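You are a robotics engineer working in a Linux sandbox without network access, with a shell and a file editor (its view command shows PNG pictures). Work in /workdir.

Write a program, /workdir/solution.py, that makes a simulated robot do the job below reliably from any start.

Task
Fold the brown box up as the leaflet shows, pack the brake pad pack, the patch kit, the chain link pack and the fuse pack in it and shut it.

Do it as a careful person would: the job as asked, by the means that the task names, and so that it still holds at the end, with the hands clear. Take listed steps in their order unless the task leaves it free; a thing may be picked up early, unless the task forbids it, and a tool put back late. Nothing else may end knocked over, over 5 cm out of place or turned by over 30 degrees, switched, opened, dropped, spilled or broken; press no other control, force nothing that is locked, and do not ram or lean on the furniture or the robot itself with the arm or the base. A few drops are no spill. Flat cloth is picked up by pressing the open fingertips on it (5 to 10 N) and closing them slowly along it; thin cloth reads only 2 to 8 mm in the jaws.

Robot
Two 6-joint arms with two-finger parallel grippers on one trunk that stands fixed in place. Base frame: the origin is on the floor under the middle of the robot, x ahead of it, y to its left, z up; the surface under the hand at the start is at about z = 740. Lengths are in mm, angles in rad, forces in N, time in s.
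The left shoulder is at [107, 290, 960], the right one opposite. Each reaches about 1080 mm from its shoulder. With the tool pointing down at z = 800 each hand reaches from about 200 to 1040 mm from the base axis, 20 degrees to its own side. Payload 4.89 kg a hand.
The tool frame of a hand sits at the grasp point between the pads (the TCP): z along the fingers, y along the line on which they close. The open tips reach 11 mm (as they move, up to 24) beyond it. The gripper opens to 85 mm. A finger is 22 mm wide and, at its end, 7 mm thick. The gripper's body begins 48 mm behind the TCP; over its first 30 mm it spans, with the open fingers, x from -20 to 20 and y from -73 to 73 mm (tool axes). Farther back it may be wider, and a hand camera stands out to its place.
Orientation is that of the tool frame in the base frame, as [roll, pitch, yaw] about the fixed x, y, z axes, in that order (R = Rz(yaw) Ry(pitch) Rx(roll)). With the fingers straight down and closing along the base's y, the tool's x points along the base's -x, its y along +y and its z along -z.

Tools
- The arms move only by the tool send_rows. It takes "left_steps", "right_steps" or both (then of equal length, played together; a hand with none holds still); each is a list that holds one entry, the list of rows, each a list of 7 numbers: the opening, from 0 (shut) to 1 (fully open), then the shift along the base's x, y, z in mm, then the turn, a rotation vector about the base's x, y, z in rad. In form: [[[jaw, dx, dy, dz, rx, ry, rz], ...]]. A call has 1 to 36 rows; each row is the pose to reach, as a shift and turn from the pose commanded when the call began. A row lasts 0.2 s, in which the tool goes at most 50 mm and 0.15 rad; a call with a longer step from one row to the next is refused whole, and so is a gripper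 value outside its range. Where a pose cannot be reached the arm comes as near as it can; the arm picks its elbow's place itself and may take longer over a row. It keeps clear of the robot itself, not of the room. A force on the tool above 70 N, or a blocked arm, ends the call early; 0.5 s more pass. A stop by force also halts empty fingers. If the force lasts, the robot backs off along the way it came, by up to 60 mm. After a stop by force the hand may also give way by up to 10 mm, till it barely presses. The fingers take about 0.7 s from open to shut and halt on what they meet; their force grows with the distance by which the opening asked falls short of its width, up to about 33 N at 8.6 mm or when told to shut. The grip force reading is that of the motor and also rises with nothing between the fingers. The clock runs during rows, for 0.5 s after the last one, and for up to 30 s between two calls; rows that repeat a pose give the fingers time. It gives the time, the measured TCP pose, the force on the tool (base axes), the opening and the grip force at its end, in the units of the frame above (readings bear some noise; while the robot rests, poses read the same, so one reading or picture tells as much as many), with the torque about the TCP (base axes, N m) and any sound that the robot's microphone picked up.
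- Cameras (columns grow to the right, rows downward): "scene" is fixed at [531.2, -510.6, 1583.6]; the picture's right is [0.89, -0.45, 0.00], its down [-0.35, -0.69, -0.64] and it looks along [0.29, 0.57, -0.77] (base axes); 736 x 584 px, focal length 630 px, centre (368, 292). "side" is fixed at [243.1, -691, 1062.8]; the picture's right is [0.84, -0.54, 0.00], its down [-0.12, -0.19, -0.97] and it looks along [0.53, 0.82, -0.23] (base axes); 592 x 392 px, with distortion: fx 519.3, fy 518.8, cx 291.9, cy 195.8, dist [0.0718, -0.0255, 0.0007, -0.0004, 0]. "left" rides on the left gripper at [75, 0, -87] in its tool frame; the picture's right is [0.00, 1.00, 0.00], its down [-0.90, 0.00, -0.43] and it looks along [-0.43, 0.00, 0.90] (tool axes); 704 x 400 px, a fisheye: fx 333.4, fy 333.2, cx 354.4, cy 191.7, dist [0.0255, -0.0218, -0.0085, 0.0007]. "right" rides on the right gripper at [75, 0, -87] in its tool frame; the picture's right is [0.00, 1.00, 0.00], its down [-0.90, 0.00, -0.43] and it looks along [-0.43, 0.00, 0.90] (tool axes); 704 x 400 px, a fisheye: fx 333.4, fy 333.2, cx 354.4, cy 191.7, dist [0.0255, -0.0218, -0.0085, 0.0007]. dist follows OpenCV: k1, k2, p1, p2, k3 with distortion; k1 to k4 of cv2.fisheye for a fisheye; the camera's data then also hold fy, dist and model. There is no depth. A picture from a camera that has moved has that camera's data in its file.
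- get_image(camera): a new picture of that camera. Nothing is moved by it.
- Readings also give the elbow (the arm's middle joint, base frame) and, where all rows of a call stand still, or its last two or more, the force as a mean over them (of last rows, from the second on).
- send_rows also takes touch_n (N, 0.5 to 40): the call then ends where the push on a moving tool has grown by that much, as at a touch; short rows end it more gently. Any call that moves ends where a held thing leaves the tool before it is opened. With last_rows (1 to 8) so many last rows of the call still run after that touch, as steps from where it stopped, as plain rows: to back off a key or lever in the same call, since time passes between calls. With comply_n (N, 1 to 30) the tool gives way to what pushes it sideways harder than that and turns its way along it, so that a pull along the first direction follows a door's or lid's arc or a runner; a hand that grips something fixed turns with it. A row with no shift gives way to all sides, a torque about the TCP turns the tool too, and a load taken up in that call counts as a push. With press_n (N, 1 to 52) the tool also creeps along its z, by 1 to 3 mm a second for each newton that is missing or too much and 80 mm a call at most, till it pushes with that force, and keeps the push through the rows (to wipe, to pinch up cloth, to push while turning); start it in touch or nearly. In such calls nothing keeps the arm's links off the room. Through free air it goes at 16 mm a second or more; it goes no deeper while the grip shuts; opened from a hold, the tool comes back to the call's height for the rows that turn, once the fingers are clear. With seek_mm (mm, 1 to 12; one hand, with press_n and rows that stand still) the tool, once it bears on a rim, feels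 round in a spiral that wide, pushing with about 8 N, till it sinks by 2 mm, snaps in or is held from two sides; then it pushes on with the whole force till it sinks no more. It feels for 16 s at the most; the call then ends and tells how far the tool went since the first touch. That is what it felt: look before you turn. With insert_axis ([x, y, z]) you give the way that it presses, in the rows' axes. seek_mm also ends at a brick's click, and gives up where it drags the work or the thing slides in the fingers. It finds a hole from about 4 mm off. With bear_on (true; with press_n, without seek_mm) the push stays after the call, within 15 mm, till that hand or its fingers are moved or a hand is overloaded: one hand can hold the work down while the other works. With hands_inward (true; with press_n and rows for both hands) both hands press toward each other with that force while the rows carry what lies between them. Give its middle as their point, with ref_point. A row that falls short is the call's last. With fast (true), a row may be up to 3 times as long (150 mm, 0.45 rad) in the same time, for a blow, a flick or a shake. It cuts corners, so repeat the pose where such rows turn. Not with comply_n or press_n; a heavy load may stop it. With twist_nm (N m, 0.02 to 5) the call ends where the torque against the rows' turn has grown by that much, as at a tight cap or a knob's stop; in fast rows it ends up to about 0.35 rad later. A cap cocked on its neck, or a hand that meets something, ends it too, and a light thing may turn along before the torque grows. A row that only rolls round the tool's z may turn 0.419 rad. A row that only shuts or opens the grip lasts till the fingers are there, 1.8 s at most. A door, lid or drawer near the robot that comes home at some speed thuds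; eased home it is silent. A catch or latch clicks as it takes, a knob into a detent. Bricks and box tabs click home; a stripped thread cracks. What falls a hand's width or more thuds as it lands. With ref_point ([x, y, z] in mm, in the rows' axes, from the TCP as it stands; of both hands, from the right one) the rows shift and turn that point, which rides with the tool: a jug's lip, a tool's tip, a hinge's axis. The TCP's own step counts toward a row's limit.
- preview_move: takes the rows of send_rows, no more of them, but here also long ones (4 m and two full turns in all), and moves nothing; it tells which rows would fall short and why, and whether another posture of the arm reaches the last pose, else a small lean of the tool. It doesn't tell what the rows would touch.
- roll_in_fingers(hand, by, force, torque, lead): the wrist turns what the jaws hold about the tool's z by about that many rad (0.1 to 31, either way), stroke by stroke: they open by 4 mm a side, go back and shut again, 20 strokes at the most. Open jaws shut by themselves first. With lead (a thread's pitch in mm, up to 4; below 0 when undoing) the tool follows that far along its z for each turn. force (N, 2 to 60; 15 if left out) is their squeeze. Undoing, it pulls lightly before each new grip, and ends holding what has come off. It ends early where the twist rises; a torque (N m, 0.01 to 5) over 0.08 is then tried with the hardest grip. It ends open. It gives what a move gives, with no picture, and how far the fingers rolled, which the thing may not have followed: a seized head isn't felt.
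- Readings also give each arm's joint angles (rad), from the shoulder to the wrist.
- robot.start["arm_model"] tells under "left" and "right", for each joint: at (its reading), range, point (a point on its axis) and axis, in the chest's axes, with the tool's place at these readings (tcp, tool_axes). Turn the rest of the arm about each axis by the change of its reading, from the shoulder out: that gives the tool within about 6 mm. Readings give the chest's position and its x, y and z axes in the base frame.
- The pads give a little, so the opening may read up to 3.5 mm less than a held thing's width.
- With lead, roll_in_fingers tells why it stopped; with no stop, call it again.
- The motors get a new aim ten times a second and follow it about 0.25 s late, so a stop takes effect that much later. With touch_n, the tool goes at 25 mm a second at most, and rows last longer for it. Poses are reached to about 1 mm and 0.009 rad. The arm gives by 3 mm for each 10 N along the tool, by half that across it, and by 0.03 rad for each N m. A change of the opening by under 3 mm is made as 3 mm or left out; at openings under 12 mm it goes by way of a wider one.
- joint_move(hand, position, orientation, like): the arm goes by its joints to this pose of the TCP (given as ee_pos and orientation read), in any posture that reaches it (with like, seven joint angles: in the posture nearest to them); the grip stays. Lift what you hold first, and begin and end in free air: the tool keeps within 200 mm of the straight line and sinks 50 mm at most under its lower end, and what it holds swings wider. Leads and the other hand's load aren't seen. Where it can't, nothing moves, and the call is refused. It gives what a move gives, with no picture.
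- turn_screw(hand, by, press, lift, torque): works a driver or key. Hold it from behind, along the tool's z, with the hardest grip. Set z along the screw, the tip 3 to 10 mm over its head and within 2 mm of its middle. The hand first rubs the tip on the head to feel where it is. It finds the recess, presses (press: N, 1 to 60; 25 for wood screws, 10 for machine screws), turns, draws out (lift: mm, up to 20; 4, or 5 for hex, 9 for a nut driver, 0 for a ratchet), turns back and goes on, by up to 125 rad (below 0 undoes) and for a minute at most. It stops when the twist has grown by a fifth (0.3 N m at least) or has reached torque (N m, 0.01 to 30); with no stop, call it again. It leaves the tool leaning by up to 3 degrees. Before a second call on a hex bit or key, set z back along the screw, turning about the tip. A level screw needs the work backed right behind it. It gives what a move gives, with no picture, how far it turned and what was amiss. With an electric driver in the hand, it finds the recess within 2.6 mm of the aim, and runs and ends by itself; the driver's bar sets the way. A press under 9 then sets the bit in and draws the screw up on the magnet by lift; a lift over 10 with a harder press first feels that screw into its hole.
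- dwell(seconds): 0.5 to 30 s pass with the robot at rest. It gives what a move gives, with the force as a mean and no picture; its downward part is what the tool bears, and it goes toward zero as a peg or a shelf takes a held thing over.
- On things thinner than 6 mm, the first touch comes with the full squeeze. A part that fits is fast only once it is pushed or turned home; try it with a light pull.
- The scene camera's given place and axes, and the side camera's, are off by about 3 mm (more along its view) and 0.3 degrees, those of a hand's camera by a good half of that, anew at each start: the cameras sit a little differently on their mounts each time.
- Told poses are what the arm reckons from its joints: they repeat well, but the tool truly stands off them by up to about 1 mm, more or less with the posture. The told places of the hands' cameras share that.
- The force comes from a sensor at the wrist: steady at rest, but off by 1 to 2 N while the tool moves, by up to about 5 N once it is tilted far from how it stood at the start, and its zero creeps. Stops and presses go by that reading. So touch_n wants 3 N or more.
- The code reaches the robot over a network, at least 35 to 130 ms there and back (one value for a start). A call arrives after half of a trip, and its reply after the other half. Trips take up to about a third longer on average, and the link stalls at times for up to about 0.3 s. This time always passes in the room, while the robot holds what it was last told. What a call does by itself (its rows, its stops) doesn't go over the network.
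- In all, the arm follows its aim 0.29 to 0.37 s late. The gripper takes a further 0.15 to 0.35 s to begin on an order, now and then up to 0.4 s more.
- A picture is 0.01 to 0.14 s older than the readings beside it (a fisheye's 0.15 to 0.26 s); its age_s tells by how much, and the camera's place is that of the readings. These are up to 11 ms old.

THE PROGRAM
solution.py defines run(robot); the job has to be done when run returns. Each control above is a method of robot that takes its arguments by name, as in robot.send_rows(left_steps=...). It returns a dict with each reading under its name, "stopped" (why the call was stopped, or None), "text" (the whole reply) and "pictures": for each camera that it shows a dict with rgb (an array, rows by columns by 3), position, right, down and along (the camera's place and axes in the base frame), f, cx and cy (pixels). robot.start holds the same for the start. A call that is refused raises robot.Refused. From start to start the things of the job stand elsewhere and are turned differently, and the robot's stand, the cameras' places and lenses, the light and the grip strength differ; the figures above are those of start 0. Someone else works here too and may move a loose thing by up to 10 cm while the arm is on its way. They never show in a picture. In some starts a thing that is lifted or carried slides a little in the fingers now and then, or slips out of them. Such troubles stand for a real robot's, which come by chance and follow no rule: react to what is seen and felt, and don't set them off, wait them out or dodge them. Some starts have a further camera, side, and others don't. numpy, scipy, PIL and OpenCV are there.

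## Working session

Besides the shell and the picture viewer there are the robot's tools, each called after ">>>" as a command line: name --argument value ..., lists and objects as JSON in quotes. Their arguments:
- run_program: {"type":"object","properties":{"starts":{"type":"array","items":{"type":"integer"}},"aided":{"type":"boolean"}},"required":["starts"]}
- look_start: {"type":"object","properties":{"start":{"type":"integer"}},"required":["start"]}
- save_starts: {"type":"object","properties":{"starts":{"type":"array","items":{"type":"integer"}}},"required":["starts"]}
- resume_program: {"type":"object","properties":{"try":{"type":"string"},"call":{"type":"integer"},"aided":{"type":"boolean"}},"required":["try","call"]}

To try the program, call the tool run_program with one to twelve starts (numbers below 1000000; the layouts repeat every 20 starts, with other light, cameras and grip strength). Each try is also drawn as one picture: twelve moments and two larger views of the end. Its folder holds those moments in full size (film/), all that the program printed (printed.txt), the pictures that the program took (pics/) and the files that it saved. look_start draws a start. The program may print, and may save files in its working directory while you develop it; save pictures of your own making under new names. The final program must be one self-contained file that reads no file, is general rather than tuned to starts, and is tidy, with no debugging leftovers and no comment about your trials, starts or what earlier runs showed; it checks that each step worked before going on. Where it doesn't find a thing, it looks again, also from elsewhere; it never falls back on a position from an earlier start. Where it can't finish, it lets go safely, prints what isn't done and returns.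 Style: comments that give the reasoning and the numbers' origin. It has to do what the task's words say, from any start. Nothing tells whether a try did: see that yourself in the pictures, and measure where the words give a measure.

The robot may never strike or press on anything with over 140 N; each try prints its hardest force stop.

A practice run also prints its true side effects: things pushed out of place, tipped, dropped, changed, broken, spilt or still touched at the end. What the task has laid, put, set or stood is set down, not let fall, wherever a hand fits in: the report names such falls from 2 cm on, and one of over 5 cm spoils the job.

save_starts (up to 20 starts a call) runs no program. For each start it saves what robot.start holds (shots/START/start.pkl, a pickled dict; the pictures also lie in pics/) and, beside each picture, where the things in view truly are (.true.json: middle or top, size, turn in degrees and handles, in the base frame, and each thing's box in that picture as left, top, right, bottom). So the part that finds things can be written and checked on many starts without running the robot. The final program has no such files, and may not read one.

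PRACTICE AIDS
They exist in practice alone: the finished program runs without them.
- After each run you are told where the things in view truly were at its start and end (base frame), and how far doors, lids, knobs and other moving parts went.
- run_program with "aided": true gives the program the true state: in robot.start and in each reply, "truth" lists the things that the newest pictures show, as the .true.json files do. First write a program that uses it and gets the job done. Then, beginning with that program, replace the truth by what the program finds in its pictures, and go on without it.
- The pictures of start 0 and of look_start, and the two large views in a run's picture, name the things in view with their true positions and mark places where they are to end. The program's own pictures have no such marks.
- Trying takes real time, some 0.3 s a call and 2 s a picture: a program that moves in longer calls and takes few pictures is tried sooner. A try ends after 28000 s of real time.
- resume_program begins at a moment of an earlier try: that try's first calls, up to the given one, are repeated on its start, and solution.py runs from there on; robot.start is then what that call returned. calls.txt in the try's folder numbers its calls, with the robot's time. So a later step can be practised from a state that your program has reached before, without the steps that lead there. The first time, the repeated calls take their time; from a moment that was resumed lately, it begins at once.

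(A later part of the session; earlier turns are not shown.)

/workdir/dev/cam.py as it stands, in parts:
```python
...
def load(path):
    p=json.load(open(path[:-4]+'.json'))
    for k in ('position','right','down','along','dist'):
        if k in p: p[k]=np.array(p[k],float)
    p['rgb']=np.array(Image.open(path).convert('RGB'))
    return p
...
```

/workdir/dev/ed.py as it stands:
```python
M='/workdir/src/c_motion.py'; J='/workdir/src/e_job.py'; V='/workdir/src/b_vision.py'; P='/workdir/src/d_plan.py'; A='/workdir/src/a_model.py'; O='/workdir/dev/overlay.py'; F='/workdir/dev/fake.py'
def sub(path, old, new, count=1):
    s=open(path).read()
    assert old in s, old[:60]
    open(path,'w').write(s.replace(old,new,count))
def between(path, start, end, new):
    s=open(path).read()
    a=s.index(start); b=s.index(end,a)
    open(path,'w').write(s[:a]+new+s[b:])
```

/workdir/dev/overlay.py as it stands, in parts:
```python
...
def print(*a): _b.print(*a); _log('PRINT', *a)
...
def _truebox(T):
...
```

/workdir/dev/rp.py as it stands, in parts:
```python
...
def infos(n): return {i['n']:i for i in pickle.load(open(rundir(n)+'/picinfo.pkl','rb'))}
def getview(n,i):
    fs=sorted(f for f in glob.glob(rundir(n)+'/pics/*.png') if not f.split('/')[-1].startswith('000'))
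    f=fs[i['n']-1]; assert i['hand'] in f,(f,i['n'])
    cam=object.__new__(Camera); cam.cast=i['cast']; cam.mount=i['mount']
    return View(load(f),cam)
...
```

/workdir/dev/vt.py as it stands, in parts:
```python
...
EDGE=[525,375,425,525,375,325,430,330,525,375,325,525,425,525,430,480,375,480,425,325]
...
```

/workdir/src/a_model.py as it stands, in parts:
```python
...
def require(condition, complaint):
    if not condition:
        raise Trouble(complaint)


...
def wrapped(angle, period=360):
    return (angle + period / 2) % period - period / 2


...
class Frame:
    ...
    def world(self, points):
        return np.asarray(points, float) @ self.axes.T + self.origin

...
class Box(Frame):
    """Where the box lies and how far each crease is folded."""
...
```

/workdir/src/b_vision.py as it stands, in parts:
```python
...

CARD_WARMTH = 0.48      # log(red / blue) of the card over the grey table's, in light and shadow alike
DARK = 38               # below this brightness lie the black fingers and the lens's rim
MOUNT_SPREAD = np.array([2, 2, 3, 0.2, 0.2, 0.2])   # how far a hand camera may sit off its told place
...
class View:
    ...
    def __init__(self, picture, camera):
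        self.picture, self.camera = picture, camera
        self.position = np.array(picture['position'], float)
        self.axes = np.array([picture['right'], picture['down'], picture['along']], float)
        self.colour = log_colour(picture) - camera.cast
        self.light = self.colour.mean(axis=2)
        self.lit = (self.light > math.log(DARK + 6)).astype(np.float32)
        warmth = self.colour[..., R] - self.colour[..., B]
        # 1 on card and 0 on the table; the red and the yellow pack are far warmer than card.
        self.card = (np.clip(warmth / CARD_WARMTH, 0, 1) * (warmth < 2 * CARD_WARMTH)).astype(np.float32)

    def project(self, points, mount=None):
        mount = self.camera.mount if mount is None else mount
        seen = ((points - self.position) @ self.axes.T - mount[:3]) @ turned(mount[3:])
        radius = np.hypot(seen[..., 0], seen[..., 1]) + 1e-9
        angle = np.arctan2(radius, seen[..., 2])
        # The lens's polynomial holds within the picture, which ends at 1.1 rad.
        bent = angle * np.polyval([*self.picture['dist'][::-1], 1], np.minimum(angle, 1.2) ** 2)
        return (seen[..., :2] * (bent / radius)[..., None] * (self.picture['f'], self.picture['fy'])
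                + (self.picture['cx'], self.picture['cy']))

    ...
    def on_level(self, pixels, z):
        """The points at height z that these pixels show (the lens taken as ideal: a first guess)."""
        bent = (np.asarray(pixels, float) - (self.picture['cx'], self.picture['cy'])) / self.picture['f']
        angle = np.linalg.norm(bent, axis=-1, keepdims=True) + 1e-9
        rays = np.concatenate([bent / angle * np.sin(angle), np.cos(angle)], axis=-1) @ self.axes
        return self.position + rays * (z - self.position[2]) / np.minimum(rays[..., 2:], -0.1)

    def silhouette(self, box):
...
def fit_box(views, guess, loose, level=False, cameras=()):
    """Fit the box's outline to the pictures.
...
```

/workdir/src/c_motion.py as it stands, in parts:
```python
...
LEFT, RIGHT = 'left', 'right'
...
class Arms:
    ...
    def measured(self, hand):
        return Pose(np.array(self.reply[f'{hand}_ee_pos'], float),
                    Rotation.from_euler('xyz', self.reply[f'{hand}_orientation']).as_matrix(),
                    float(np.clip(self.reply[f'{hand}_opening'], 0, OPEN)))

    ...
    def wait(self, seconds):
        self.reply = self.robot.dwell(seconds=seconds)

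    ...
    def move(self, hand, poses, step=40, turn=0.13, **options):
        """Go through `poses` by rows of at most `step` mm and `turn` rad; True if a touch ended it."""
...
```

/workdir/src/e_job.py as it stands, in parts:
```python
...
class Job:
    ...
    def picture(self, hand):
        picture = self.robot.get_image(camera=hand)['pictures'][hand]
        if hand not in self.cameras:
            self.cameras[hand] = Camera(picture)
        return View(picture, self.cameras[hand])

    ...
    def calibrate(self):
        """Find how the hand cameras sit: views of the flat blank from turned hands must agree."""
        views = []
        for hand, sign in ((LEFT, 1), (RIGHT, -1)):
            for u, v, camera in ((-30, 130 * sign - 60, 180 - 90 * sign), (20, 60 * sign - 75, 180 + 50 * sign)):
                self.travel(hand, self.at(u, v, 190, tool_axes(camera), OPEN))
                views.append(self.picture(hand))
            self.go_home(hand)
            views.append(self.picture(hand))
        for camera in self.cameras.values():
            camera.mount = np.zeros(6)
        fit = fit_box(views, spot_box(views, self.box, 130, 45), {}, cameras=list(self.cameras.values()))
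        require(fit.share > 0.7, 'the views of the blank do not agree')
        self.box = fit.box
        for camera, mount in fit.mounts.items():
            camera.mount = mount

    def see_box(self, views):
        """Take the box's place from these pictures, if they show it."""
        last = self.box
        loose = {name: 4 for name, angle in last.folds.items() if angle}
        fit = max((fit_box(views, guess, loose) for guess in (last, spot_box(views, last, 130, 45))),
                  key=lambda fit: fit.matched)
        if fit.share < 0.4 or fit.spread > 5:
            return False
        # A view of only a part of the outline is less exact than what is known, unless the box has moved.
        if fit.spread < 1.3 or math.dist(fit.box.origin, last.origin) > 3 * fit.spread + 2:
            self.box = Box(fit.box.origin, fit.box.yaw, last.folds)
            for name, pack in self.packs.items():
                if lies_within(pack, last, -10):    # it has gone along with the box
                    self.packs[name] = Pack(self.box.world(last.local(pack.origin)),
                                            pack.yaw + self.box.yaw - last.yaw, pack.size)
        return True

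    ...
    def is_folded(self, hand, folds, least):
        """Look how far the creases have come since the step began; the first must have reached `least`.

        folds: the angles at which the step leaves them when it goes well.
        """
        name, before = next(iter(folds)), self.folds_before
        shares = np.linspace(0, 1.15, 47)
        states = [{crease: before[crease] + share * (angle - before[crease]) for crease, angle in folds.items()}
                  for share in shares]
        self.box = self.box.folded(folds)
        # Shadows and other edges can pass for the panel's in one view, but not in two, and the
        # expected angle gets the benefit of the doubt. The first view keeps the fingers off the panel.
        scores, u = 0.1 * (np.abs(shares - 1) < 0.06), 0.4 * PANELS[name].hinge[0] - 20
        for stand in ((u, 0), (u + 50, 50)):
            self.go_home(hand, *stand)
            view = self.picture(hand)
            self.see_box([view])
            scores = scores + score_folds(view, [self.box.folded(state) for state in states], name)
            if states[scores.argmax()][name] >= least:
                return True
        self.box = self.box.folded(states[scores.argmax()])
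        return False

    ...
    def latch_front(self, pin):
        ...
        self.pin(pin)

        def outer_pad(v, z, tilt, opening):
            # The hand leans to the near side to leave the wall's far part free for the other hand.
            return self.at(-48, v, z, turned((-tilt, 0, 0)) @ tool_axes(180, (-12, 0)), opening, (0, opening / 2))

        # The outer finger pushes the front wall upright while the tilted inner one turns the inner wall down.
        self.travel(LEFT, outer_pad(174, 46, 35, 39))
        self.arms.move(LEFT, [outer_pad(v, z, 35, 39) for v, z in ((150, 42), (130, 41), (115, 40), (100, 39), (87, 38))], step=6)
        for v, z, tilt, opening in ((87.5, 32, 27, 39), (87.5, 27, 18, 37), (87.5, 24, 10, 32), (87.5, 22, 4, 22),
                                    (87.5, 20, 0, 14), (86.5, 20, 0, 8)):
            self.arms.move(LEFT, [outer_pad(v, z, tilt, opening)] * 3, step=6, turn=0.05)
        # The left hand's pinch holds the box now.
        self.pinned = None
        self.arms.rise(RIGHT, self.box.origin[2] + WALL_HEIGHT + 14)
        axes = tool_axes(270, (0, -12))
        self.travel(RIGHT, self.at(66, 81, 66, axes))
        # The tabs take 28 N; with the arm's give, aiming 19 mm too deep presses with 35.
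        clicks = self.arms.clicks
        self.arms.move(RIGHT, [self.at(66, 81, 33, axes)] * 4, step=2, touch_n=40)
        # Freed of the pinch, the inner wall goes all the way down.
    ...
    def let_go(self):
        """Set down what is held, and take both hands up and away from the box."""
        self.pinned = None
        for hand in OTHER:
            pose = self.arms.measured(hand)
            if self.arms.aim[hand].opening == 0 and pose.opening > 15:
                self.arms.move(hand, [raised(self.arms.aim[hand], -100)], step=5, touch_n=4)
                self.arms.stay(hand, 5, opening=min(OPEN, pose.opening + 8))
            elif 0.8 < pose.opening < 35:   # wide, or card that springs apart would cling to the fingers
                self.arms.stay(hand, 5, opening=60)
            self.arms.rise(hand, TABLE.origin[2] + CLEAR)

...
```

```bash
cd /workdir && cat > /tmp/cs.py <<'EOF'
import sys; sys.path[:0]=['.','dev']
from rp import *
np.set_printoptions(precision=2)
tiles=[]
for n in ['29_20','29_21','29_23','31_22','31_25','31_27','31_28','31_34','31_39','27_6','27_9','27_13']:
    I=infos(n); lay=int(n.split('_')[1])%20
    for hand in ('left','right'):
        C={'card':[],'floor':[],'table':[]}
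        for k,i in I.items():
            if i['hand']==hand and 'calibrate' in i['who'] and i['true'] is not None:
                v=getview(n,i); b=Box(*i['true']); sil=v.silhouette(b)
                yy,xx=np.mgrid[:400,:704]; P=v.on_level(np.stack([xx,yy],-1),740)
                lit=cv2.erode(v.lit,np.ones((9,9)))>0
                ins=cv2.erode(sil,np.ones((9,9)))>0; out=cv2.dilate(sil,np.ones((9,9)))==0; near=cv2.dilate(sil,np.ones((25,25)))>0
                c=np.stack([v.colour[...,0]-v.colour[...,1],v.colour[...,1]-v.colour[...,2]],-1); w=c.sum(-1)
                C['card'].append(c[ins&lit&(w>.25)]); C['floor'].append(c[out&lit&(P[...,0]<EDGE[lay]-15)&(w>.12)]); C['table'].append(c[out&near&lit&(P[...,0]>EDGE[lay]+10)])
        print(n,hand[0],' '.join('%s %s sd%s'%(k,np.median(np.concatenate(x),0),np.concatenate(x).std(0)) for k,x in C.items() if len(np.concatenate(x))))
EOF
python3 /tmp/cs.py
```

```text
29_20 l card [0.18 0.28] sd[0.01 0.02] floor [0.14 0.06] sd[0.03 0.02] table [0.01 0.01] sd[0.07 0.02]
29_20 r card [0.18 0.28] sd[0.01 0.01] floor [0.13 0.06] sd[0.03 0.02] table [0. 0.] sd[0.08 0.01]
29_21 l card [0.18 0.28] sd[0.01 0.02] floor [0.13 0.07] sd[0.03 0.02] table [0.   0.01] sd[0.01 0.01]
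29_21 r card [0.18 0.28] sd[0.01 0.01] floor [0.14 0.07] sd[0.03 0.02] table [0.01 0.01] sd[0.01 0.03]
29_23 l card [0.18 0.29] sd[0.01 0.01] floor [0.13 0.06] sd[0.03 0.02] table [0.   0.01] sd[0.01 0.01]
29_23 r card [0.18 0.28] sd[0.01 0.01] floor [0.13 0.06] sd[0.02 0.02] table [0. 0.] sd[0.01 0.01]
31_22 l card [0.18 0.29] sd[0.01 0.01] floor [0.12 0.07] sd[0.02 0.02] table [0.   0.01] sd[0.01 0.01]
31_22 r card [0.18 0.28] sd[0.01 0.01] floor [0.12 0.06] sd[0.02 0.01] table [-0.  0.] sd[0.03 0.02]
31_25 l card [0.17 0.29] sd[0.01 0.02] floor [0.11 0.06] sd[0.03 0.03] table [-0.  0.] sd[0.01 0.02]
31_25 r card [0.18 0.28] sd[0.01 0.01] floor [0.11 0.05] sd[0.03 0.01] table [0. 0.] sd[0.01 0.02]
31_27 l card [0.17 0.29] sd[0.01 0.01] floor [0.13 0.07] sd[0.02 0.02] table [-0.    0.01] sd[0.01 0.01]
31_27 r card [0.18 0.29] sd[0.01 0.01] floor [0.14 0.07] sd[0.02 0.01] table [0. 0.] sd[0.01 0.01]
31_28 l card [0.2  0.29] sd[0.01 0.01] floor [0.15 0.08] sd[0.03 0.02] table [0.   0.01] sd[0.01 0.01]
31_28 r card [0.19 0.29] sd[0.01 0.01] floor [0.15 0.07] sd[0.02 0.01] table [-0.  0.] sd[0.01 0.01]
31_34 l card [0.18 0.28] sd[0.01 0.01] floor [0.13 0.07] sd[0.02 0.02] table [0. 0.] sd[0.01 0.01]
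31_34 r card [0.18 0.28] sd[0.01 0.01] floor [0.14 0.06] sd[0.02 0.01] table [0. 0.] sd[0.01 0.01]
31_39 l card [0.17 0.28] sd[0.01 0.02] floor [0.1  0.05] sd[0.02 0.03] table [-0.01  0.  ] sd[0.01 0.01]
31_39 r card [0.18 0.28] sd[0.01 0.02] floor [0.11 0.05] sd[0.02 0.02] table [-0.01 -0.  ] sd[0.02 0.01]
27_6 l card [0.18 0.28] sd[0.01 0.02] floor [0.13 0.06] sd[0.02 0.02] table [-0.  0.] sd[0.01 0.01]
27_6 r card [0.18 0.28] sd[0.01 0.01] floor [0.14 0.06] sd[0.02 0.01] table [ 0. -0.] sd[0.01 0.03]
27_9 l card [0.17 0.27] sd[0.01 0.02] floor [0.11 0.03] sd[0.02 0.02] table [-0.01  0.  ] sd[0.06 0.04]
27_9 r card [0.17 0.26] sd[0.01 0.01] floor [0.12 0.03] sd[0.02 0.01] table [-0. -0.] sd[0.09 0.17]
27_13 l card [0.18 0.29] sd[0.01 0.01] floor [0.14 0.08] sd[0.03 0.02] table [-0.    0.01] sd[0.01 0.01]
27_13 r card [0.18 0.28] sd[0.04 0.02] floor [0.14 0.07] sd[0.03 0.01] table [0. 0.] sd[0.02 0.02]
```

```bash
cd /workdir && cat > dev/st.py <<'EOF'
"""box fits on recorded pictures, for variants of the card measure"""
import sys; sys.path[:0]=['.','dev']
from rp import *
from collections import defaultdict
from multiprocessing import Pool
RUNS=sys.argv[1:]
def variants(v):
    rg=v.colour[...,0]-v.colour[...,1]; gb=v.colour[...,1]-v.colour[...,2]; w=rg+gb; g=(w<.96)
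    return {'src':v.card,'min':np.clip(np.minimum(w/.47,gb/.28),0,1)*g,'lin':np.clip((gb-.3*rg)/.23,0,1)*g*(rg>-.1),'exc':np.clip((w-2*np.maximum(rg-.62*gb-.015,0))/.47,0,1)*g}
def one(n):
    out=[]; I=infos(n)
    for k,i in I.items():
        if i['box'] is None or i['true'] is None or not any(x in i['who'] for x in ('pin','is_folded','slide','put','calib','swing','regain')): continue
        v=getview(n,i); b=Box(*i['box']); t=Box(*i['true'])
        if any(abs(i['folds'].get(c,0)-b.folds[c])>15 for c in i['folds']): continue
        stage=sum(a>20 for a in b.folds.values())
        r={}
        for name,c in variants(v).items():
            v.card=c.astype(np.float32); f=fit_box([v],b,{c:4 for c,a in b.folds.items() if a})
            r[name]=(f.share,f.spread,*((f.box.origin-t.origin)@t.axes)[:2],wrapped(f.box.yaw-t.yaw))
        out.append((n,k,i['who'].split(':')[0],i['hand'],stage,((b.origin-t.origin)@t.axes)[:2],r))
    return out
R=sum(Pool(8).map(one,RUNS),[]); pickle.dump(R,open('/tmp/st.pkl','wb'))
for name in R[0][-1]:
    A=np.array([r[-1][name] for r in R]); e=np.hypot(A[:,2],A[:,3]); ok=A[:,1]<1.3
    print(name,'share mean %.2f p5 %.2f min %.2f | err(sp<1.3) n%d mean %.2f p95 %.2f max %.1f'%(A[:,0].mean(),np.percentile(A[:,0],5),A[:,0].min(),ok.sum(),e[ok].mean(),np.percentile(e[ok],95),e[ok].max()),
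      '| 27:',np.array([r[-1][name][0] for r in R if r[0]=='31_27'][:8]).round(2).tolist())
G=defaultdict(list)
for r in R: G[r[2],r[3],r[4]].append((*r[5],*r[-1]['src']))
for k in sorted(G,key=lambda k:(k[2],k[0])):
    A=np.array(G[k]); print(k,len(A),'prior',A[:,:2].mean(0),A[:,:2].std(0),'fit',A[:,4:6].mean(0),A[:,4:6].std(0),'sp %.1f sh %.2f'%(np.median(A[:,3]),A[:,2].min()))
EOF
nproc; OMP_NUM_THREADS=1 python3 dev/st.py 29_20 29_21 29_23 31_22 31_25 31_27 31_28 31_34 31_39 27_6 27_9 27_13
```

```text
2
src share mean 0.82 p5 0.61 min 0.00 | err(sp<1.3) n383 mean 1.36 p95 3.12 max 5.2 | 27: [0.77, 0.62, 0.65, 0.85, 0.61, 0.67, 0.79, 0.62]
min share mean 0.85 p5 0.70 min 0.00 | err(sp<1.3) n382 mean 1.40 p95 3.27 max 5.4 | 27: [0.86, 0.84, 0.91, 0.85, 0.84, 0.71, 0.79, 0.69]
lin share mean 0.86 p5 0.68 min 0.00 | err(sp<1.3) n383 mean 1.43 p95 3.16 max 5.6 | 27: [0.94, 0.87, 0.95, 0.9, 0.89, 0.75, 0.82, 0.77]
exc share mean 0.86 p5 0.69 min 0.00 | err(sp<1.3) n384 mean 1.42 p95 3.23 max 5.4 | 27: [0.97, 0.87, 0.94, 0.89, 0.9, 0.72, 0.81, 0.77]
('calibrate', 'left', 0) 45 prior [-0.5  0.5] [1.4 1.2] fit [-0.2  0.2] [1.4 1.8] sp 0.5 sh 0.47
('calibrate', 'right', 0) 45 prior [-0.5  0.6] [1.4 1.2] fit [-0.5  0.1] [1.9 1.4] sp 0.4 sh 0.56
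('pin', 'right', 0) 31 prior [-0.2 -0. ] [1.3 0.9] fit [-0.5 -0.1] [1.5 0.9] sp 0.3 sh 0.56
('regain_box', 'left', 0) 3 prior [-1.8  0.9] [0.3 0.4] fit [-2.3 -0.4] [0.2 0. ] sp 0.4 sh 0.65
('regain_box', 'right', 0) 3 prior [-1.8  0.9] [0.3 0.4] fit [-1.1  1.6] [0.  0.1] sp 0.4 sh 0.68
('slide_to_place', 'left', 0) 20 prior [-7.9 -1.7] [6.  3.8] fit [-0.2  0.4] [1.5 1.2] sp 0.4 sh 0.48
('is_folded', 'right', 1) 11 prior [-3.3 -0.3] [0.7 0.5] fit [ 0.3 -0.2] [0.7 0.6] sp 0.3 sh 0.82
('pin', 'left', 1) 11 prior [ 1.3 -0.5] [0.6 0.5] fit [ 0.3 -0.6] [0.4 0.7] sp 0.4 sh 0.83
('is_folded', 'left', 2) 11 prior [ 0.6 -1.7] [0.6 0.7] fit [ 0.4 -0.7] [0.4 0.6] sp 0.4 sh 0.80
('pin', 'right', 2) 11 prior [ 0.4 -0.5] [0.4 0.6] fit [ 0.2 -0. ] [0.6 0.3] sp 0.3 sh 0.75
('is_folded', 'right', 3) 11 prior [-0.4 -0. ] [0.7 0.4] fit [0.3 0.1] [0.7 0.4] sp 0.3 sh 0.83
('is_folded', 'right', 4) 11 prior [0.1 0. ] [0.7 0.3] fit [-0.1  0.2] [0.7 0.4] sp 0.4 sh 0.88
('pin', 'left', 4) 11 prior [0.  0.1] [0.7 0.5] fit [ 0.6 -0.4] [0.6 0.7] sp 0.4 sh 0.73
('is_folded', 'left', 5) 11 prior [-0.1 -0.7] [0.6 0.7] fit [ 0.5 -0.7] [0.5 0.7] sp 0.4 sh 0.75
('is_folded', 'left', 6) 11 prior [ 0.2 -0.7] [0.5 0.7] fit [ 0.6 -0.6] [0.3 0.8] sp 0.5 sh 0.72
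('is_folded', 'left', 7) 11 prior [-0.2  0.6] [0.4 0.9] fit [ 0.2 -0.7] [0.6 1.9] sp 1.2 sh 0.62
('is_folded', 'left', 8) 11 prior [-0.2 -0.4] [0.7 1.3] fit [-0.2 -1.7] [0.5 1. ] sp 1.5 sh 0.59
('is_folded', 'left', 9) 11 prior [-1.6  0.4] [0.8 0.6] fit [-0.3 -0.2] [0.5 0.8] sp 0.7 sh 0.79
('pin', 'right', 9) 12 prior [-0.5 -0.2] [0.6 0.8] fit [0.6 0. ] [0.9 0.6] sp 0.4 sh 0.66
('regain_box', 'left', np.int64(9)) 1 prior [ 1.8 -1.6] [0. 0.] fit [-0.6 -0.4] [0. 0.] sp 0.4 sh 0.98
('regain_box', 'right', np.int64(9)) 1 prior [ 1.8 -1.6] [0. 0.] fit [ 1.2 -1.2] [0. 0.] sp 0.3 sh 0.92
('is_folded', 'right', 10) 11 prior [-2.6  0.6] [0.7 0.6] fit [0.4 0. ] [0.7 0.5] sp 0.4 sh 0.78
('pin', 'right', 10) 11 prior [ 1.3 -0.8] [0.6 0.4] fit [ 0.1 -0. ] [0.6 0.3] sp 0.5 sh 0.76
('is_folded', 'right', 11) 11 prior [-0.4  0.6] [0.8 0.4] fit [0.2 0.3] [0.8 0.5] sp 0.8 sh 0.81
('pin', 'right', 11) 11 prior [ 0.3 -0.1] [0.9 0.4] fit [0.5 0. ] [0.8 0.4] sp 0.5 sh 0.74
('is_folded', 'right', 12) 11 prior [-0.3 -0.4] [0.8 0.7] fit [-0.1  1.1] [0.9 0.4] sp 1.0 sh 0.79
('pin', 'right', 12) 11 prior [-0.1  1. ] [0.9 0.5] fit [0.1 0.2] [0.7 0.4] sp 0.6 sh 0.76
('put', 'left', 13) 47 prior [ 0.1 -0.6] [0.7 0.8] fit [ 0.3 -0.7] [0.8 0.9] sp 1.4 sh 0.00
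('regain_box', 'left', 13) 1 prior [ 1. -2.] [0. 0.] fit [-0.6 -0.2] [0. 0.] sp 0.5 sh 0.97
('regain_box', 'right', 13) 1 prior [ 1. -2.] [0. 0.] fit [ 1.1 -0.6] [0. 0.] sp 0.7 sh 0.92
('swing_lid_over', 'left', 13) 11 prior [ 0.5 -0.7] [0.6 0.7] fit [ 0.2 -1.2] [0.6 1.8] sp 0.7 sh 0.81
('is_folded', 'left', 14) 11 prior [-0.  -1.6] [0.8 0.9] fit [-0.6 -0.1] [0.7 0.6] sp 0.8 sh 0.88
```

```bash
cd /workdir && cat > /tmp/e.py <<'EOF'
from ed import *
sub(V, """CARD_WARMTH = 0.48      # log(red / blue) of the card over the grey table's, in light and shadow alike
""", "")
between(V, "        warmth = self.colour[..., R] - self.colour[..., B]\n", "\n    def project(", """        # In light and shadow alike the card has redness 0.18 and yellowness 0.28, the table 0 and 0, and the
        # floor 0.13 and 0.06. That makes this 1 on card and near 0 on both; the packs have far more colour.
        redness, yellowness = self.colour[..., R] - self.colour[..., G], self.colour[..., G] - self.colour[..., B]
        self.card = (np.clip((yellowness - 0.3 * redness) / 0.23, 0, 1)
                     * (redness > -0.1) * (redness + yellowness < 0.96)).astype(np.float32)
""")
EOF
PYTHONPATH=dev python3 /tmp/e.py; sed -n '/^class View/,/def project/p' src/b_vision.py; python3 - <<'EOF'
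import pickle,numpy as np
np.set_printoptions(precision=1,suppress=True)
R=pickle.load(open('/tmp/st.pkl','rb'))
for r in R:
    if r[2]=='swing_lid_over' or (r[4]==7) or (r[2]=='put' and r[-1]['lin'][0]<.5): print(r[0],r[1],r[2],r[5],np.array(r[-1]['lin']))
EOF
```

```text
class View:
    """One picture of a hand's fisheye camera."""

    def __init__(self, picture, camera):
        self.picture, self.camera = picture, camera
        self.position = np.array(picture['position'], float)
        self.axes = np.array([picture['right'], picture['down'], picture['along']], float)
        self.colour = log_colour(picture) - camera.cast
        self.light = self.colour.mean(axis=2)
        self.lit = (self.light > math.log(DARK + 6)).astype(np.float32)
        # In light and shadow alike the card has redness 0.18 and yellowness 0.28, the table 0 and 0, and the
        # floor 0.13 and 0.06. That makes this 1 on card and near 0 on both; the packs have far more colour.
        redness, yellowness = self.colour[..., R] - self.colour[..., G], self.colour[..., G] - self.colour[..., B]
        self.card = (np.clip((yellowness - 0.3 * redness) / 0.23, 0, 1)
                     * (redness > -0.1) * (redness + yellowness < 0.96)).astype(np.float32)

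    def project(self, points, mount=None):
29_20 21 is_folded [-0.9 -0.8] [ 0.6  1.1 -0.5 -3.  -0.1]
29_20 48 swing_lid_over [ 1.2 -1.7] [ 0.9  0.3 -0.  -1.4 -0.1]
29_21 25 is_folded [ 0.1 -0.7] [ 0.8  1.2  0.7 -1.9 -0. ]
29_21 54 swing_lid_over [ 1.  -1.2] [ 0.8  2.8  0.6 -6.2  0.3]
29_23 21 is_folded [-0.9  0.9] [ 0.7  1.  -0.6 -1.2  0.5]
29_23 54 swing_lid_over [-0.5 -0.9] [ 0.8  0.9 -0.4 -1.1  0.2]
31_22 23 is_folded [0.1 1.5] [ 0.8  1.2  0.1 -0.4 -0.1]
31_22 50 swing_lid_over [0.2 0.5] [ 0.9  0.7  0.6  0.3 -0. ]
31_25 23 is_folded [-0.4 -0.3] [ 0.8  1.4  0.3 -0.9  0.3]
31_25 52 swing_lid_over [ 0.1 -0.7] [ 0.9  1.2 -0.5 -1.2 -0. ]
31_28 21 is_folded [-0.   0.6] [ 0.9  1.5  0.3 -1.6 -0.1]
31_28 50 swing_lid_over [ 1.8 -1.7] [ 0.9  3.   0.3 -4.8  0.1]
31_34 23 is_folded [0.1 1.9] [ 0.7  1.2  0.3 -2.   0.3]
31_34 52 swing_lid_over [ 0.6 -0.6] [ 1.   0.3  0.5 -0.2  0.1]
31_39 23 is_folded [0.3 0.3] [ 0.8  1.2  1.5 -1.2  0.4]
31_39 55 swing_lid_over [-0.2 -0.8] [ 0.9  0.6  0.9 -0.6 -0.2]
27_6 23 is_folded [-0.   0.9] [0.8 1.  0.7 2.5 0.3]
27_6 57 swing_lid_over [0.5 0.3] [ 0.9  0.7  0.9 -0.1 -0.4]
27_9 23 is_folded [0.2 0.2] [ 0.8  1.   0.8 -1.3  0. ]
27_9 53 swing_lid_over [ 0.5 -0.7] [ 0.9  0.8  1.4 -1.   0.2]
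27_13 21 is_folded [-0.6  1.6] [ 0.6  0.8 -0.4  3.7  0.3]
27_13 40 put [ 1.  -2.3] [ 0.  50.   1.  -2.3 -0.1]
27_13 64 swing_lid_over [ 0.2 -0. ] [ 0.9  0.5 -0.7  0.4 -0.1]
```

```bash
cd /workdir && cat > /tmp/e.py <<'EOF'
from ed import *
sub(J, '''    def see_box(self, views):
        """Take the box's place from these pictures, if they show it."""''', '''    def see_box(self, views, exact=1.3):
        """Take the box's place from these pictures, if they show it, and to within `exact`."""''')
sub(J, "if fit.spread < 1.3 or", "if fit.spread < exact or")
sub(J, """            self.see_box([view])
            scores""", """            self.see_box([view], exact=0.7)     # the unknown angle makes a slight fit worse than it seems
            scores""")
sub(J, """        self.arms.move(LEFT, [outer_pad(v, z, 35, 39) for v, z in ((150, 42), (130, 41), (115, 40), (100, 39), (87, 38))], step=6)
        for v, z, tilt, opening in ((87.5, 32, 27, 39), (87.5, 27, 18, 37), (87.5, 24, 10, 32), (87.5, 22, 4, 22),
                                    (87.5, 20, 0, 14), (86.5, 20, 0, 8)):
            self.arms.move(LEFT, [outer_pad(v, z, tilt, opening)] * 3, step=6, turn=0.05)
""", """        # It stops short of pressing the wall on the ears, as friction would then keep the hand from sinking.
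        self.arms.move(LEFT, [outer_pad(v, z, 35, 39) for v, z in ((150, 42), (130, 41), (115, 40), (100, 39), (88.5, 38))], step=6)
        for v, z, tilt, opening in ((89, 32, 27, 39), (89, 27, 18, 37), (89, 24, 10, 32), (88.5, 22, 4, 22),
                                    (87.5, 20, 0, 14), (86.5, 20, 0, 8)):
            self.arms.move(LEFT, [outer_pad(v, z, tilt, opening)] * 3, step=6, turn=0.05)
        require(self.arms.measured(LEFT).opening < 24, 'the inner wall has jammed between the fingers')
""")
sub(J, "elif 0.8 < pose.opening < 35:", "elif 0.8 < pose.opening < 45:")
EOF
PYTHONPATH=dev python3 /tmp/e.py
cat > dev/x_off.py <<'EOF'
_lf0 = Job.latch_front
def _lf(self, pin):
    if not self.retrying:
        self.arms.wait(0.5); self.picture(LEFT); t = _truebox(self.robot.now)
        self.box = Box((*t.world((0, _OFF, 0))[:2], self.box.origin[2]), t.yaw, self.box.folds)
    _lf0(self, pin)
Job.latch_front = _lf
EOF
(echo "_OFF = 3.5"; cat dev/x_off.py) > /tmp/x.py; ./mk --resume 31_39 latch --until "fold the near wing" --extra /tmp/x.py
```

```text
resume try 031_start39 call 140 latch the inner wall
```

>>> resume_program --try "031_start39" --call 140 --aided true

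```text
start 39: the program ran to its end; ended at 428 s after 21 calls; force stops 0; side effects: none; picture: runs/032_start39/film.png
truly, at the start (base frame, mm): brown box middle [484.0, 29.0, 741.0], turned -144.0 degrees; brake pad pack middle [406.0, 308.0, 750.0], turned -26.0 degrees; brown box inside top [485.0, 27.0, 743.0], turned -144.0 degrees; patch kit middle [569.0, 318.0, 750.0], turned 33.0 degrees; chain link pack middle [576.0, 397.0, 749.0], turned -172.0 degrees; fuse pack middle [716.0, 310.0, 749.0], turned -85.0 degrees; brown box back wall middle [549.0, -61.0, 741.0], turned to -0.0 degrees (shut 90.0, open 0.0); brown box left side middle [582.0, 100.0, 741.0], turned to 0.0 degrees (shut 90.0, open 0.0); brown box left back ear middle [647.0, 10.0, 741.0], turned to 0.0 degrees (shut 90.0, open 0.0); brown box lid middle [612.0, -147.0, 741.0], turned to 0.0 degrees (shut 90.0, open 0.0); brown box front wall middle [419.0, 119.0, 741.0], turned to -0.0 degrees (shut 90.0, open 0.0); brown box left lid wing middle [703.0, -85.0, 741.0], turned to 0.0 degrees (shut 90.0, open 0.0); brown box left front ear middle [516.0, 191.0, 741.0], turned to -0.0 degrees (shut 90.0, open 0.0); brown box right side middle [386.0, -42.0, 741.0], turned to 0.0 degrees (shut 90.0, open 0.0); brown box right back ear middle [451.0, -132.0, 741.0], turned to 0.0 degrees (shut 90.0, open 0.0); brown box wall top middle [402.0, 141.0, 741.0], turned to -0.0 degrees (shut 90.0, open 0.0)
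truly, at the end (base frame, mm): brown box middle [461.0, -47.0, 742.0], turned -177.0 degrees; brake pad pack middle [406.0, 308.0, 750.0], turned -26.0 degrees; brown box inside top [461.0, -49.0, 743.0], turned -177.0 degrees; patch kit middle [569.0, 318.0, 750.0], turned 33.0 degrees; chain link pack middle [576.0, 397.0, 749.0], turned -172.0 degrees; fuse pack middle [716.0, 310.0, 749.0], turned -85.0 degrees; brown box wall top middle [456.0, 37.0, 790.0], turned to 93.3 degrees (shut 90.0, open 0.0); brown box lid middle [474.0, -264.0, 741.0], turned to 0.0 degrees (shut 90.0, open 0.0); brown box front wall middle [456.0, 40.0, 766.0], turned to 89.4 degrees (shut 90.0, open 0.0); brown box inner wall middle [457.0, 33.0, 766.0], turned to 85.8 degrees (shut 90.0, open 0.0); brown box right lid wing middle [363.0, -273.0, 742.0], turned to 0.7 degrees (shut 90.0, open 0.0); brown box right front ear middle [390.0, 33.0, 766.0], turned to 89.6 degrees (shut 90.0, open 0.0); brown box lid flap middle [479.0, -365.0, 742.0], turned to 0.3 degrees (shut 90.0, open 0.0); brown box left front ear middle [524.0, 40.0, 766.0], turned to 89.6 degrees (shut 90.0, open 0.0); brown box right back ear middle [397.0, -134.0, 766.0], turned to 89.7 degrees (shut 90.0, open 0.0); brown box back wall middle [468.0, -158.0, 741.0], turned to -0.0 degrees (shut 90.0, open 0.0)
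truly, parts that move: brown box back wall turns from 90 (shut) to 0 (open) degrees: -0 at the start, -0 to 0.4 on the way, -0 at the end; brown box left side turns from 90 (shut) to 0 (open) degrees: 0 at the start, 0 to 150.4 on the way, 89.9 at the end; brown box left back ear turns from 90 (shut) to 0 (open) degrees: 0 at the start, -42.8 to 151.6 on the way, 89.2 at the end; brown box lid turns from 90 (shut) to 0 (open) degrees: 0 at the start, -0.4 to 0 on the way, 0 at the end; brown box front wall turns from 90 (shut) to 0 (open) degrees: -0 at the start, -0 to 91 on the way, 89.4 at the end; brown box left lid wing turns from 90 (shut) to 0 (open) degrees: 0 at the start, 0 to 0.4 on the way, 0.3 at the end; brown box left front ear turns from 90 (shut) to 0 (open) degrees: -0 at the start, -42.9 to 152.9 on the way, 89.6 at the end; brown box right side turns from 90 (shut) to 0 (open) degrees: 0 at the start, 0 to 153.6 on the way, 90.5 at the end
```

```bash
cd /workdir && ./lg 32 | cut -c1-130 | sed 's/latch_front//'; (echo "_OFF = -2"; cat dev/x_off.py) > /tmp/x.py; ./mk --resume 31_39 latch --until "fold the near wing" --extra /tmp/x.py
```

```text
#### 032_start39
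== latch the inner wall (call 140, t 388)
 141 389.6 wait FL[-0 0 0] FR[-2 -5 42] Sn=90 Sf=88 Enf=90 Eff=90 Enb=90 Efb=89 FW=51 IW=35 BOX 460 -51 y3.0 t0
 143 392.3 l :1080 tip[-48.4 158.2 57.6] F[-1 0 -0] w39.2 
 144 396.3 l :1082 tip[-48.2 73.1 49.7] F[-1 1 2] w39.5 FW=90 WT=6 IW=82
 145 398.0 l :1085 tip[-47 72 42.2] F[-0 0 4] w39.5 WT=8 IW=99
 146 399.8 l :1085 tip[-47.5 71.5 33.4] F[-2 0 3] w36.8 IW=116
 147 401.4 l :1085 tip[-47.4 72.8 27.7] F[-2 -2 2] w32.5 FW=89 IW=130
 149 404.1 l :1085 tip[-47.3 75.4 24.1] F[1 -9 3] w22.8 FW=90 WT=16 IW=137
 149 404.1 l :1085 tip[-47.3 75.4 24.1] F[1 -9 3] w22.8 
 150 405.5 l :1085 tip[-47.3 77 21.6] F[2 -15 4] w17.2 Sf=90 WT=30 IW=132
 151 407.4 l :1085 tip[-47.4 80.1 19.3] F[1 -12 1] w12.5 WT=46 IW=127 BOX 460 -49 y2.7 t0
 152 408.6 r :1089 tip[-2.2 -36.1 49.5] F[1 -0 -0] w85.2 WT=51 IW=124 BOX 460 -46 y2.5 t0
 153 411.1 r :1091 tip[66 81.3 65.8] F[-0 0 -0] w0.0 WT=54
 154 415.3 r :1094 tip[66.5 80.8 51.5] F[1 -0 1] w0.0 WT=95 IW=86 BOX 461 -47 y3.3 t0 TOUCH heard: click, click
 155 417.7 l :1096 tip[-47.9 83.8 24.3] F[-0 1 -0] w60.8 WT=93
 156 420.3 wait FL[-0 1 -0] FR[0 -0 1] 
 157 421.1 r :1098 tip[66.7 81.2 75.7] F[1 -1 -1] w0.0 
 158 424.9 r go_home:757 tip[-39.7 -230.6 169.4] F[-0 -0 -0] w85.2 
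 159 426.2 l :1100 tip[-48 83.9 110.6] F[-1 1 1] w60.8 
 160 428.2 l go_home:757 tip[-20.1 190.1 169.1] F[0 1 1] w85.2 
 161 SEE pic[2] is_folded:872 ok=True n215 sh0.93 sp0.28 err [0.8 -0.4 -1] 0.0 0.1s 
 161 FOLD front wall True ['pic2 89 m0.02'] true 89.4
 done: Sn=90 Sf=90 Enf=90 Eff=90 Enb=90 Efb=89 FW=89 WT=93 IW=86
stopped for dev
END t 428 calls 161 cpu 1
resume try 031_start39 call 140 latch the inner wall
```

>>> resume_program --try "031_start39" --call 140 --aided true

```text
start 39: the program ran to its end; ended at 432 s after 22 calls; force stops 0; side effects: none; picture: runs/033_start39/film.png
truly, at the start (base frame, mm): brown box middle [484.0, 29.0, 741.0], turned -144.0 degrees; brake pad pack middle [406.0, 308.0, 750.0], turned -26.0 degrees; brown box inside top [485.0, 27.0, 743.0], turned -144.0 degrees; patch kit middle [569.0, 318.0, 750.0], turned 33.0 degrees; chain link pack middle [576.0, 397.0, 749.0], turned -172.0 degrees; fuse pack middle [716.0, 310.0, 749.0], turned -85.0 degrees; brown box back wall middle [549.0, -61.0, 741.0], turned to -0.0 degrees (shut 90.0, open 0.0); brown box left side middle [582.0, 100.0, 741.0], turned to 0.0 degrees (shut 90.0, open 0.0); brown box left back ear middle [647.0, 10.0, 741.0], turned to 0.0 degrees (shut 90.0, open 0.0); brown box lid middle [612.0, -147.0, 741.0], turned to 0.0 degrees (shut 90.0, open 0.0); brown box front wall middle [419.0, 119.0, 741.0], turned to -0.0 degrees (shut 90.0, open 0.0); brown box left lid wing middle [703.0, -85.0, 741.0], turned to 0.0 degrees (shut 90.0, open 0.0); brown box left front ear middle [516.0, 191.0, 741.0], turned to -0.0 degrees (shut 90.0, open 0.0); brown box right side middle [386.0, -42.0, 741.0], turned to 0.0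 degrees (shut 90.0, open 0.0); brown box right back ear middle [451.0, -132.0, 741.0], turned to 0.0 degrees (shut 90.0, open 0.0); brown box wall top middle [402.0, 141.0, 741.0], turned to -0.0 degrees (shut 90.0, open 0.0)
truly, at the end (base frame, mm): brown box middle [462.0, -53.0, 742.0], turned -177.0 degrees; brake pad pack middle [406.0, 308.0, 750.0], turned -26.0 degrees; brown box inside top [462.0, -55.0, 743.0], turned -177.0 degrees; patch kit middle [569.0, 318.0, 750.0], turned 33.0 degrees; chain link pack middle [576.0, 397.0, 749.0], turned -172.0 degrees; fuse pack middle [716.0, 310.0, 749.0], turned -85.0 degrees; brown box wall top middle [458.0, 30.0, 791.0], turned to 89.1 degrees (shut 90.0, open 0.0); brown box lid middle [474.0, -270.0, 741.0], turned to 0.1 degrees (shut 90.0, open 0.0); brown box front wall middle [457.0, 33.0, 766.0], turned to 89.4 degrees (shut 90.0, open 0.0); brown box inner wall middle [458.0, 26.0, 767.0], turned to 90.0 degrees (shut 90.0, open 0.0); brown box right lid wing middle [363.0, -279.0, 742.0], turned to 0.7 degrees (shut 90.0, open 0.0); brown box right front ear middle [391.0, 26.0, 766.0], turned to 89.6 degrees (shut 90.0, open 0.0); brown box lid flap middle [479.0, -372.0, 742.0], turned to 0.3 degrees (shut 90.0, open 0.0); brown box right back ear middle [398.0, -140.0, 766.0], turned to 89.7 degrees (shut 90.0, open 0.0); brown box back wall middle [468.0, -164.0, 742.0], turned to -0.1 degrees (shut 90.0, open 0.0); brown box left lid wing middle [585.0, -267.0, 742.0], turned to 0.3 degrees (shut 90.0, open 0.0)
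truly, parts that move: brown box back wall turns from 90 (shut) to 0 (open) degrees: -0 at the start, -0.2 to 0.4 on the way, -0.1 at the end; brown box left side turns from 90 (shut) to 0 (open) degrees: 0 at the start, 0 to 89.3 on the way, 89.3 at the end; brown box left back ear turns from 90 (shut) to 0 (open) degrees: 0 at the start, 0 to 89.2 on the way, 89.2 at the end; brown box lid turns from 90 (shut) to 0 (open) degrees: 0 at the start, 0 to 0.1 on the way, 0.1 at the end; brown box front wall turns from 90 (shut) to 0 (open) degrees: -0 at the start, -0 to 90.6 on the way, 89.4 at the end; brown box left lid wing turns from 90 (shut) to 0 (open) degrees: 0 at the start, 0 to 0.3 on the way, 0.3 at the end; brown box left front ear turns from 90 (shut) to 0 (open) degrees: -0 at the start, -0 to 90.3 on the way, 89.6 at the end; brown box right side turns from 90 (shut) to 0 (open) degrees: 0 at the start, 0 to 90.4 on the way, 90.4 at the end
```

```bash
cd /workdir && ./lg 33 | cut -c1-130 | sed 's/latch_front//'
```

```text
#### 033_start39
== latch the inner wall (call 140, t 388)
 141 389.6 wait FL[-0 0 0] FR[-2 -5 42] Sn=90 Sf=88 Enf=90 Eff=90 Enb=90 Efb=89 FW=51 IW=35 BOX 460 -51 y3.0 t0
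 143 392.4 l :1080 tip[-47.8 158.5 57.4] F[-1 -0 -0] w39.2 
 144 397.1 l :1082 tip[-48.2 73.9 49.9] F[-2 6 3] w38.8 FW=90 WT=6 IW=83
 145 398.8 l :1085 tip[-48.1 72.7 42.8] F[1 5 5] w39.2 WT=8 IW=96
 147 401.4 l :1085 tip[-48 72.1 35.1] F[-2 5 8] w37.2 IW=111
 147 401.4 l :1085 tip[-48 72.1 35.1] F[-2 5 8] w37.2 
 149 405.0 l :1085 tip[-48.1 73.7 28.5] F[-2 2 4] w33.2 IW=127
 149 405.0 l :1085 tip[-48.1 73.7 28.5] F[-2 2 4] w33.2 
 150 406.6 l :1085 tip[-47.9 77.7 25.7] F[-2 3 8] w24.5 WT=13 IW=135
 151 409.0 l :1085 tip[-47.9 80.9 22.9] F[-3 5 9] w17.5 WT=31 IW=131
 152 410.8 l :1085 tip[-47.9 83.2 22.7] F[-3 4 8] w13.5 WT=42 IW=128
 153 412.1 r :1089 tip[-2.4 -30.4 49.4] F[0 -0 -0] w85.2 WT=45 IW=126 BOX 461 -52 y2.5 t0
 154 414.5 r :1091 tip[66 80.6 65.9] F[0 -0 0] w0.0 WT=51 IW=124 BOX 460 -53 y2.3 t0
 155 418.7 r :1094 tip[66.6 81.7 52.4] F[-0 -1 2] w0.0 Sf=89 WT=91 IW=90 BOX 461 -53 y3.0 t0 TOUCH heard: click, click
 156 421.1 l :1096 tip[-47.9 82.8 25.4] F[-1 0 1] w60.0 WT=89
 157 423.7 wait FL[-1 0 0] FR[0 -0 2] 
 158 424.5 r :1098 tip[67.1 81.6 74.8] F[-0 0 -0] w0.0 
 159 428.4 r go_home:757 tip[-40.2 -230 170.2] F[-1 -0 -1] w85.2 
 160 429.6 l :1100 tip[-48 83.1 109.8] F[-1 1 1] w60.0 
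 161 431.6 l go_home:757 tip[-19.8 190.1 169.4] F[-1 1 1] w85.2 
 162 SEE pic[2] is_folded:872 ok=True n220 sh0.91 sp0.28 err [0.6 -0.1 -1] -0.1 0.1s 
 162 FOLD front wall True ['pic2 89 m0.00'] true 89.4
 done: Sn=90 Sf=89 Enf=90 Eff=90 Enb=90 Efb=89 FW=89 WT=89 IW=90
stopped for dev
END t 432 calls 162 cpu 1
```

```bash
cd /workdir && cat > /tmp/e.py <<'EOF'
from ed import *
sub(J, "require(fit.share > 0.7, 'the views", "require(fit.share > 0.6, 'the views")
EOF
PYTHONPATH=dev python3 /tmp/e.py; ./mk
for d in runs/02[579]_* runs/031_*; do echo -n "${d#runs/} "; grep -E " put:.*TOUCH" $d/log.txt | sed -E 's/.*tip\[ *[-0-9.]+ +[-0-9.]+ +([-0-9.]+) *\].* w([0-9.]+).*/\1\/\2/' | tr '\n' ' '; echo; done
```

```text
025_start4 9.7/46.1 20.7/36.0 10.6/37.9 9.7/40.1 
027_start13 9.8/46.1 9.9/35.8 10.2/38.1 10.6/40.0 
027_start6 10.7/46.1 9.8/36.0 11./38.2 10.6/40.0 
027_start9 8./46.1 10.2/46.1 10.7/36.0 10.3/38.1 15.3/40.0 
029_start20 10.8/46.1 10.1/36.0 10./38.0 10.3/40.0 
029_start21 8.1/66.0 10.2/46.1 10./36.0 10.5/38.1 10./40.0 
029_start23 10.5/46.1 7.5/36.0 10.3/36.0 10.1/37.9 7.3/40.1 10.2/40.1 
031_start22 10.6/46.1 9.6/36.0 10.1/38.1 10.2/40.0 
031_start25 10.4/46.0 10.5/36.0 9.8/38.0 10.7/40.0 
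031_start27 
031_start28 10.1/45.9 7.4/36.0 10.6/36.0 9.4/38.1 10.7/39.9 
031_start34 10.6/45.9 10.9/36.0 7.8/53.9 10.8/38.1 10.2/40.0 
031_start39 9.7/46.0 10.2/36.0 10.1/38.0 9.8/40.0 
```

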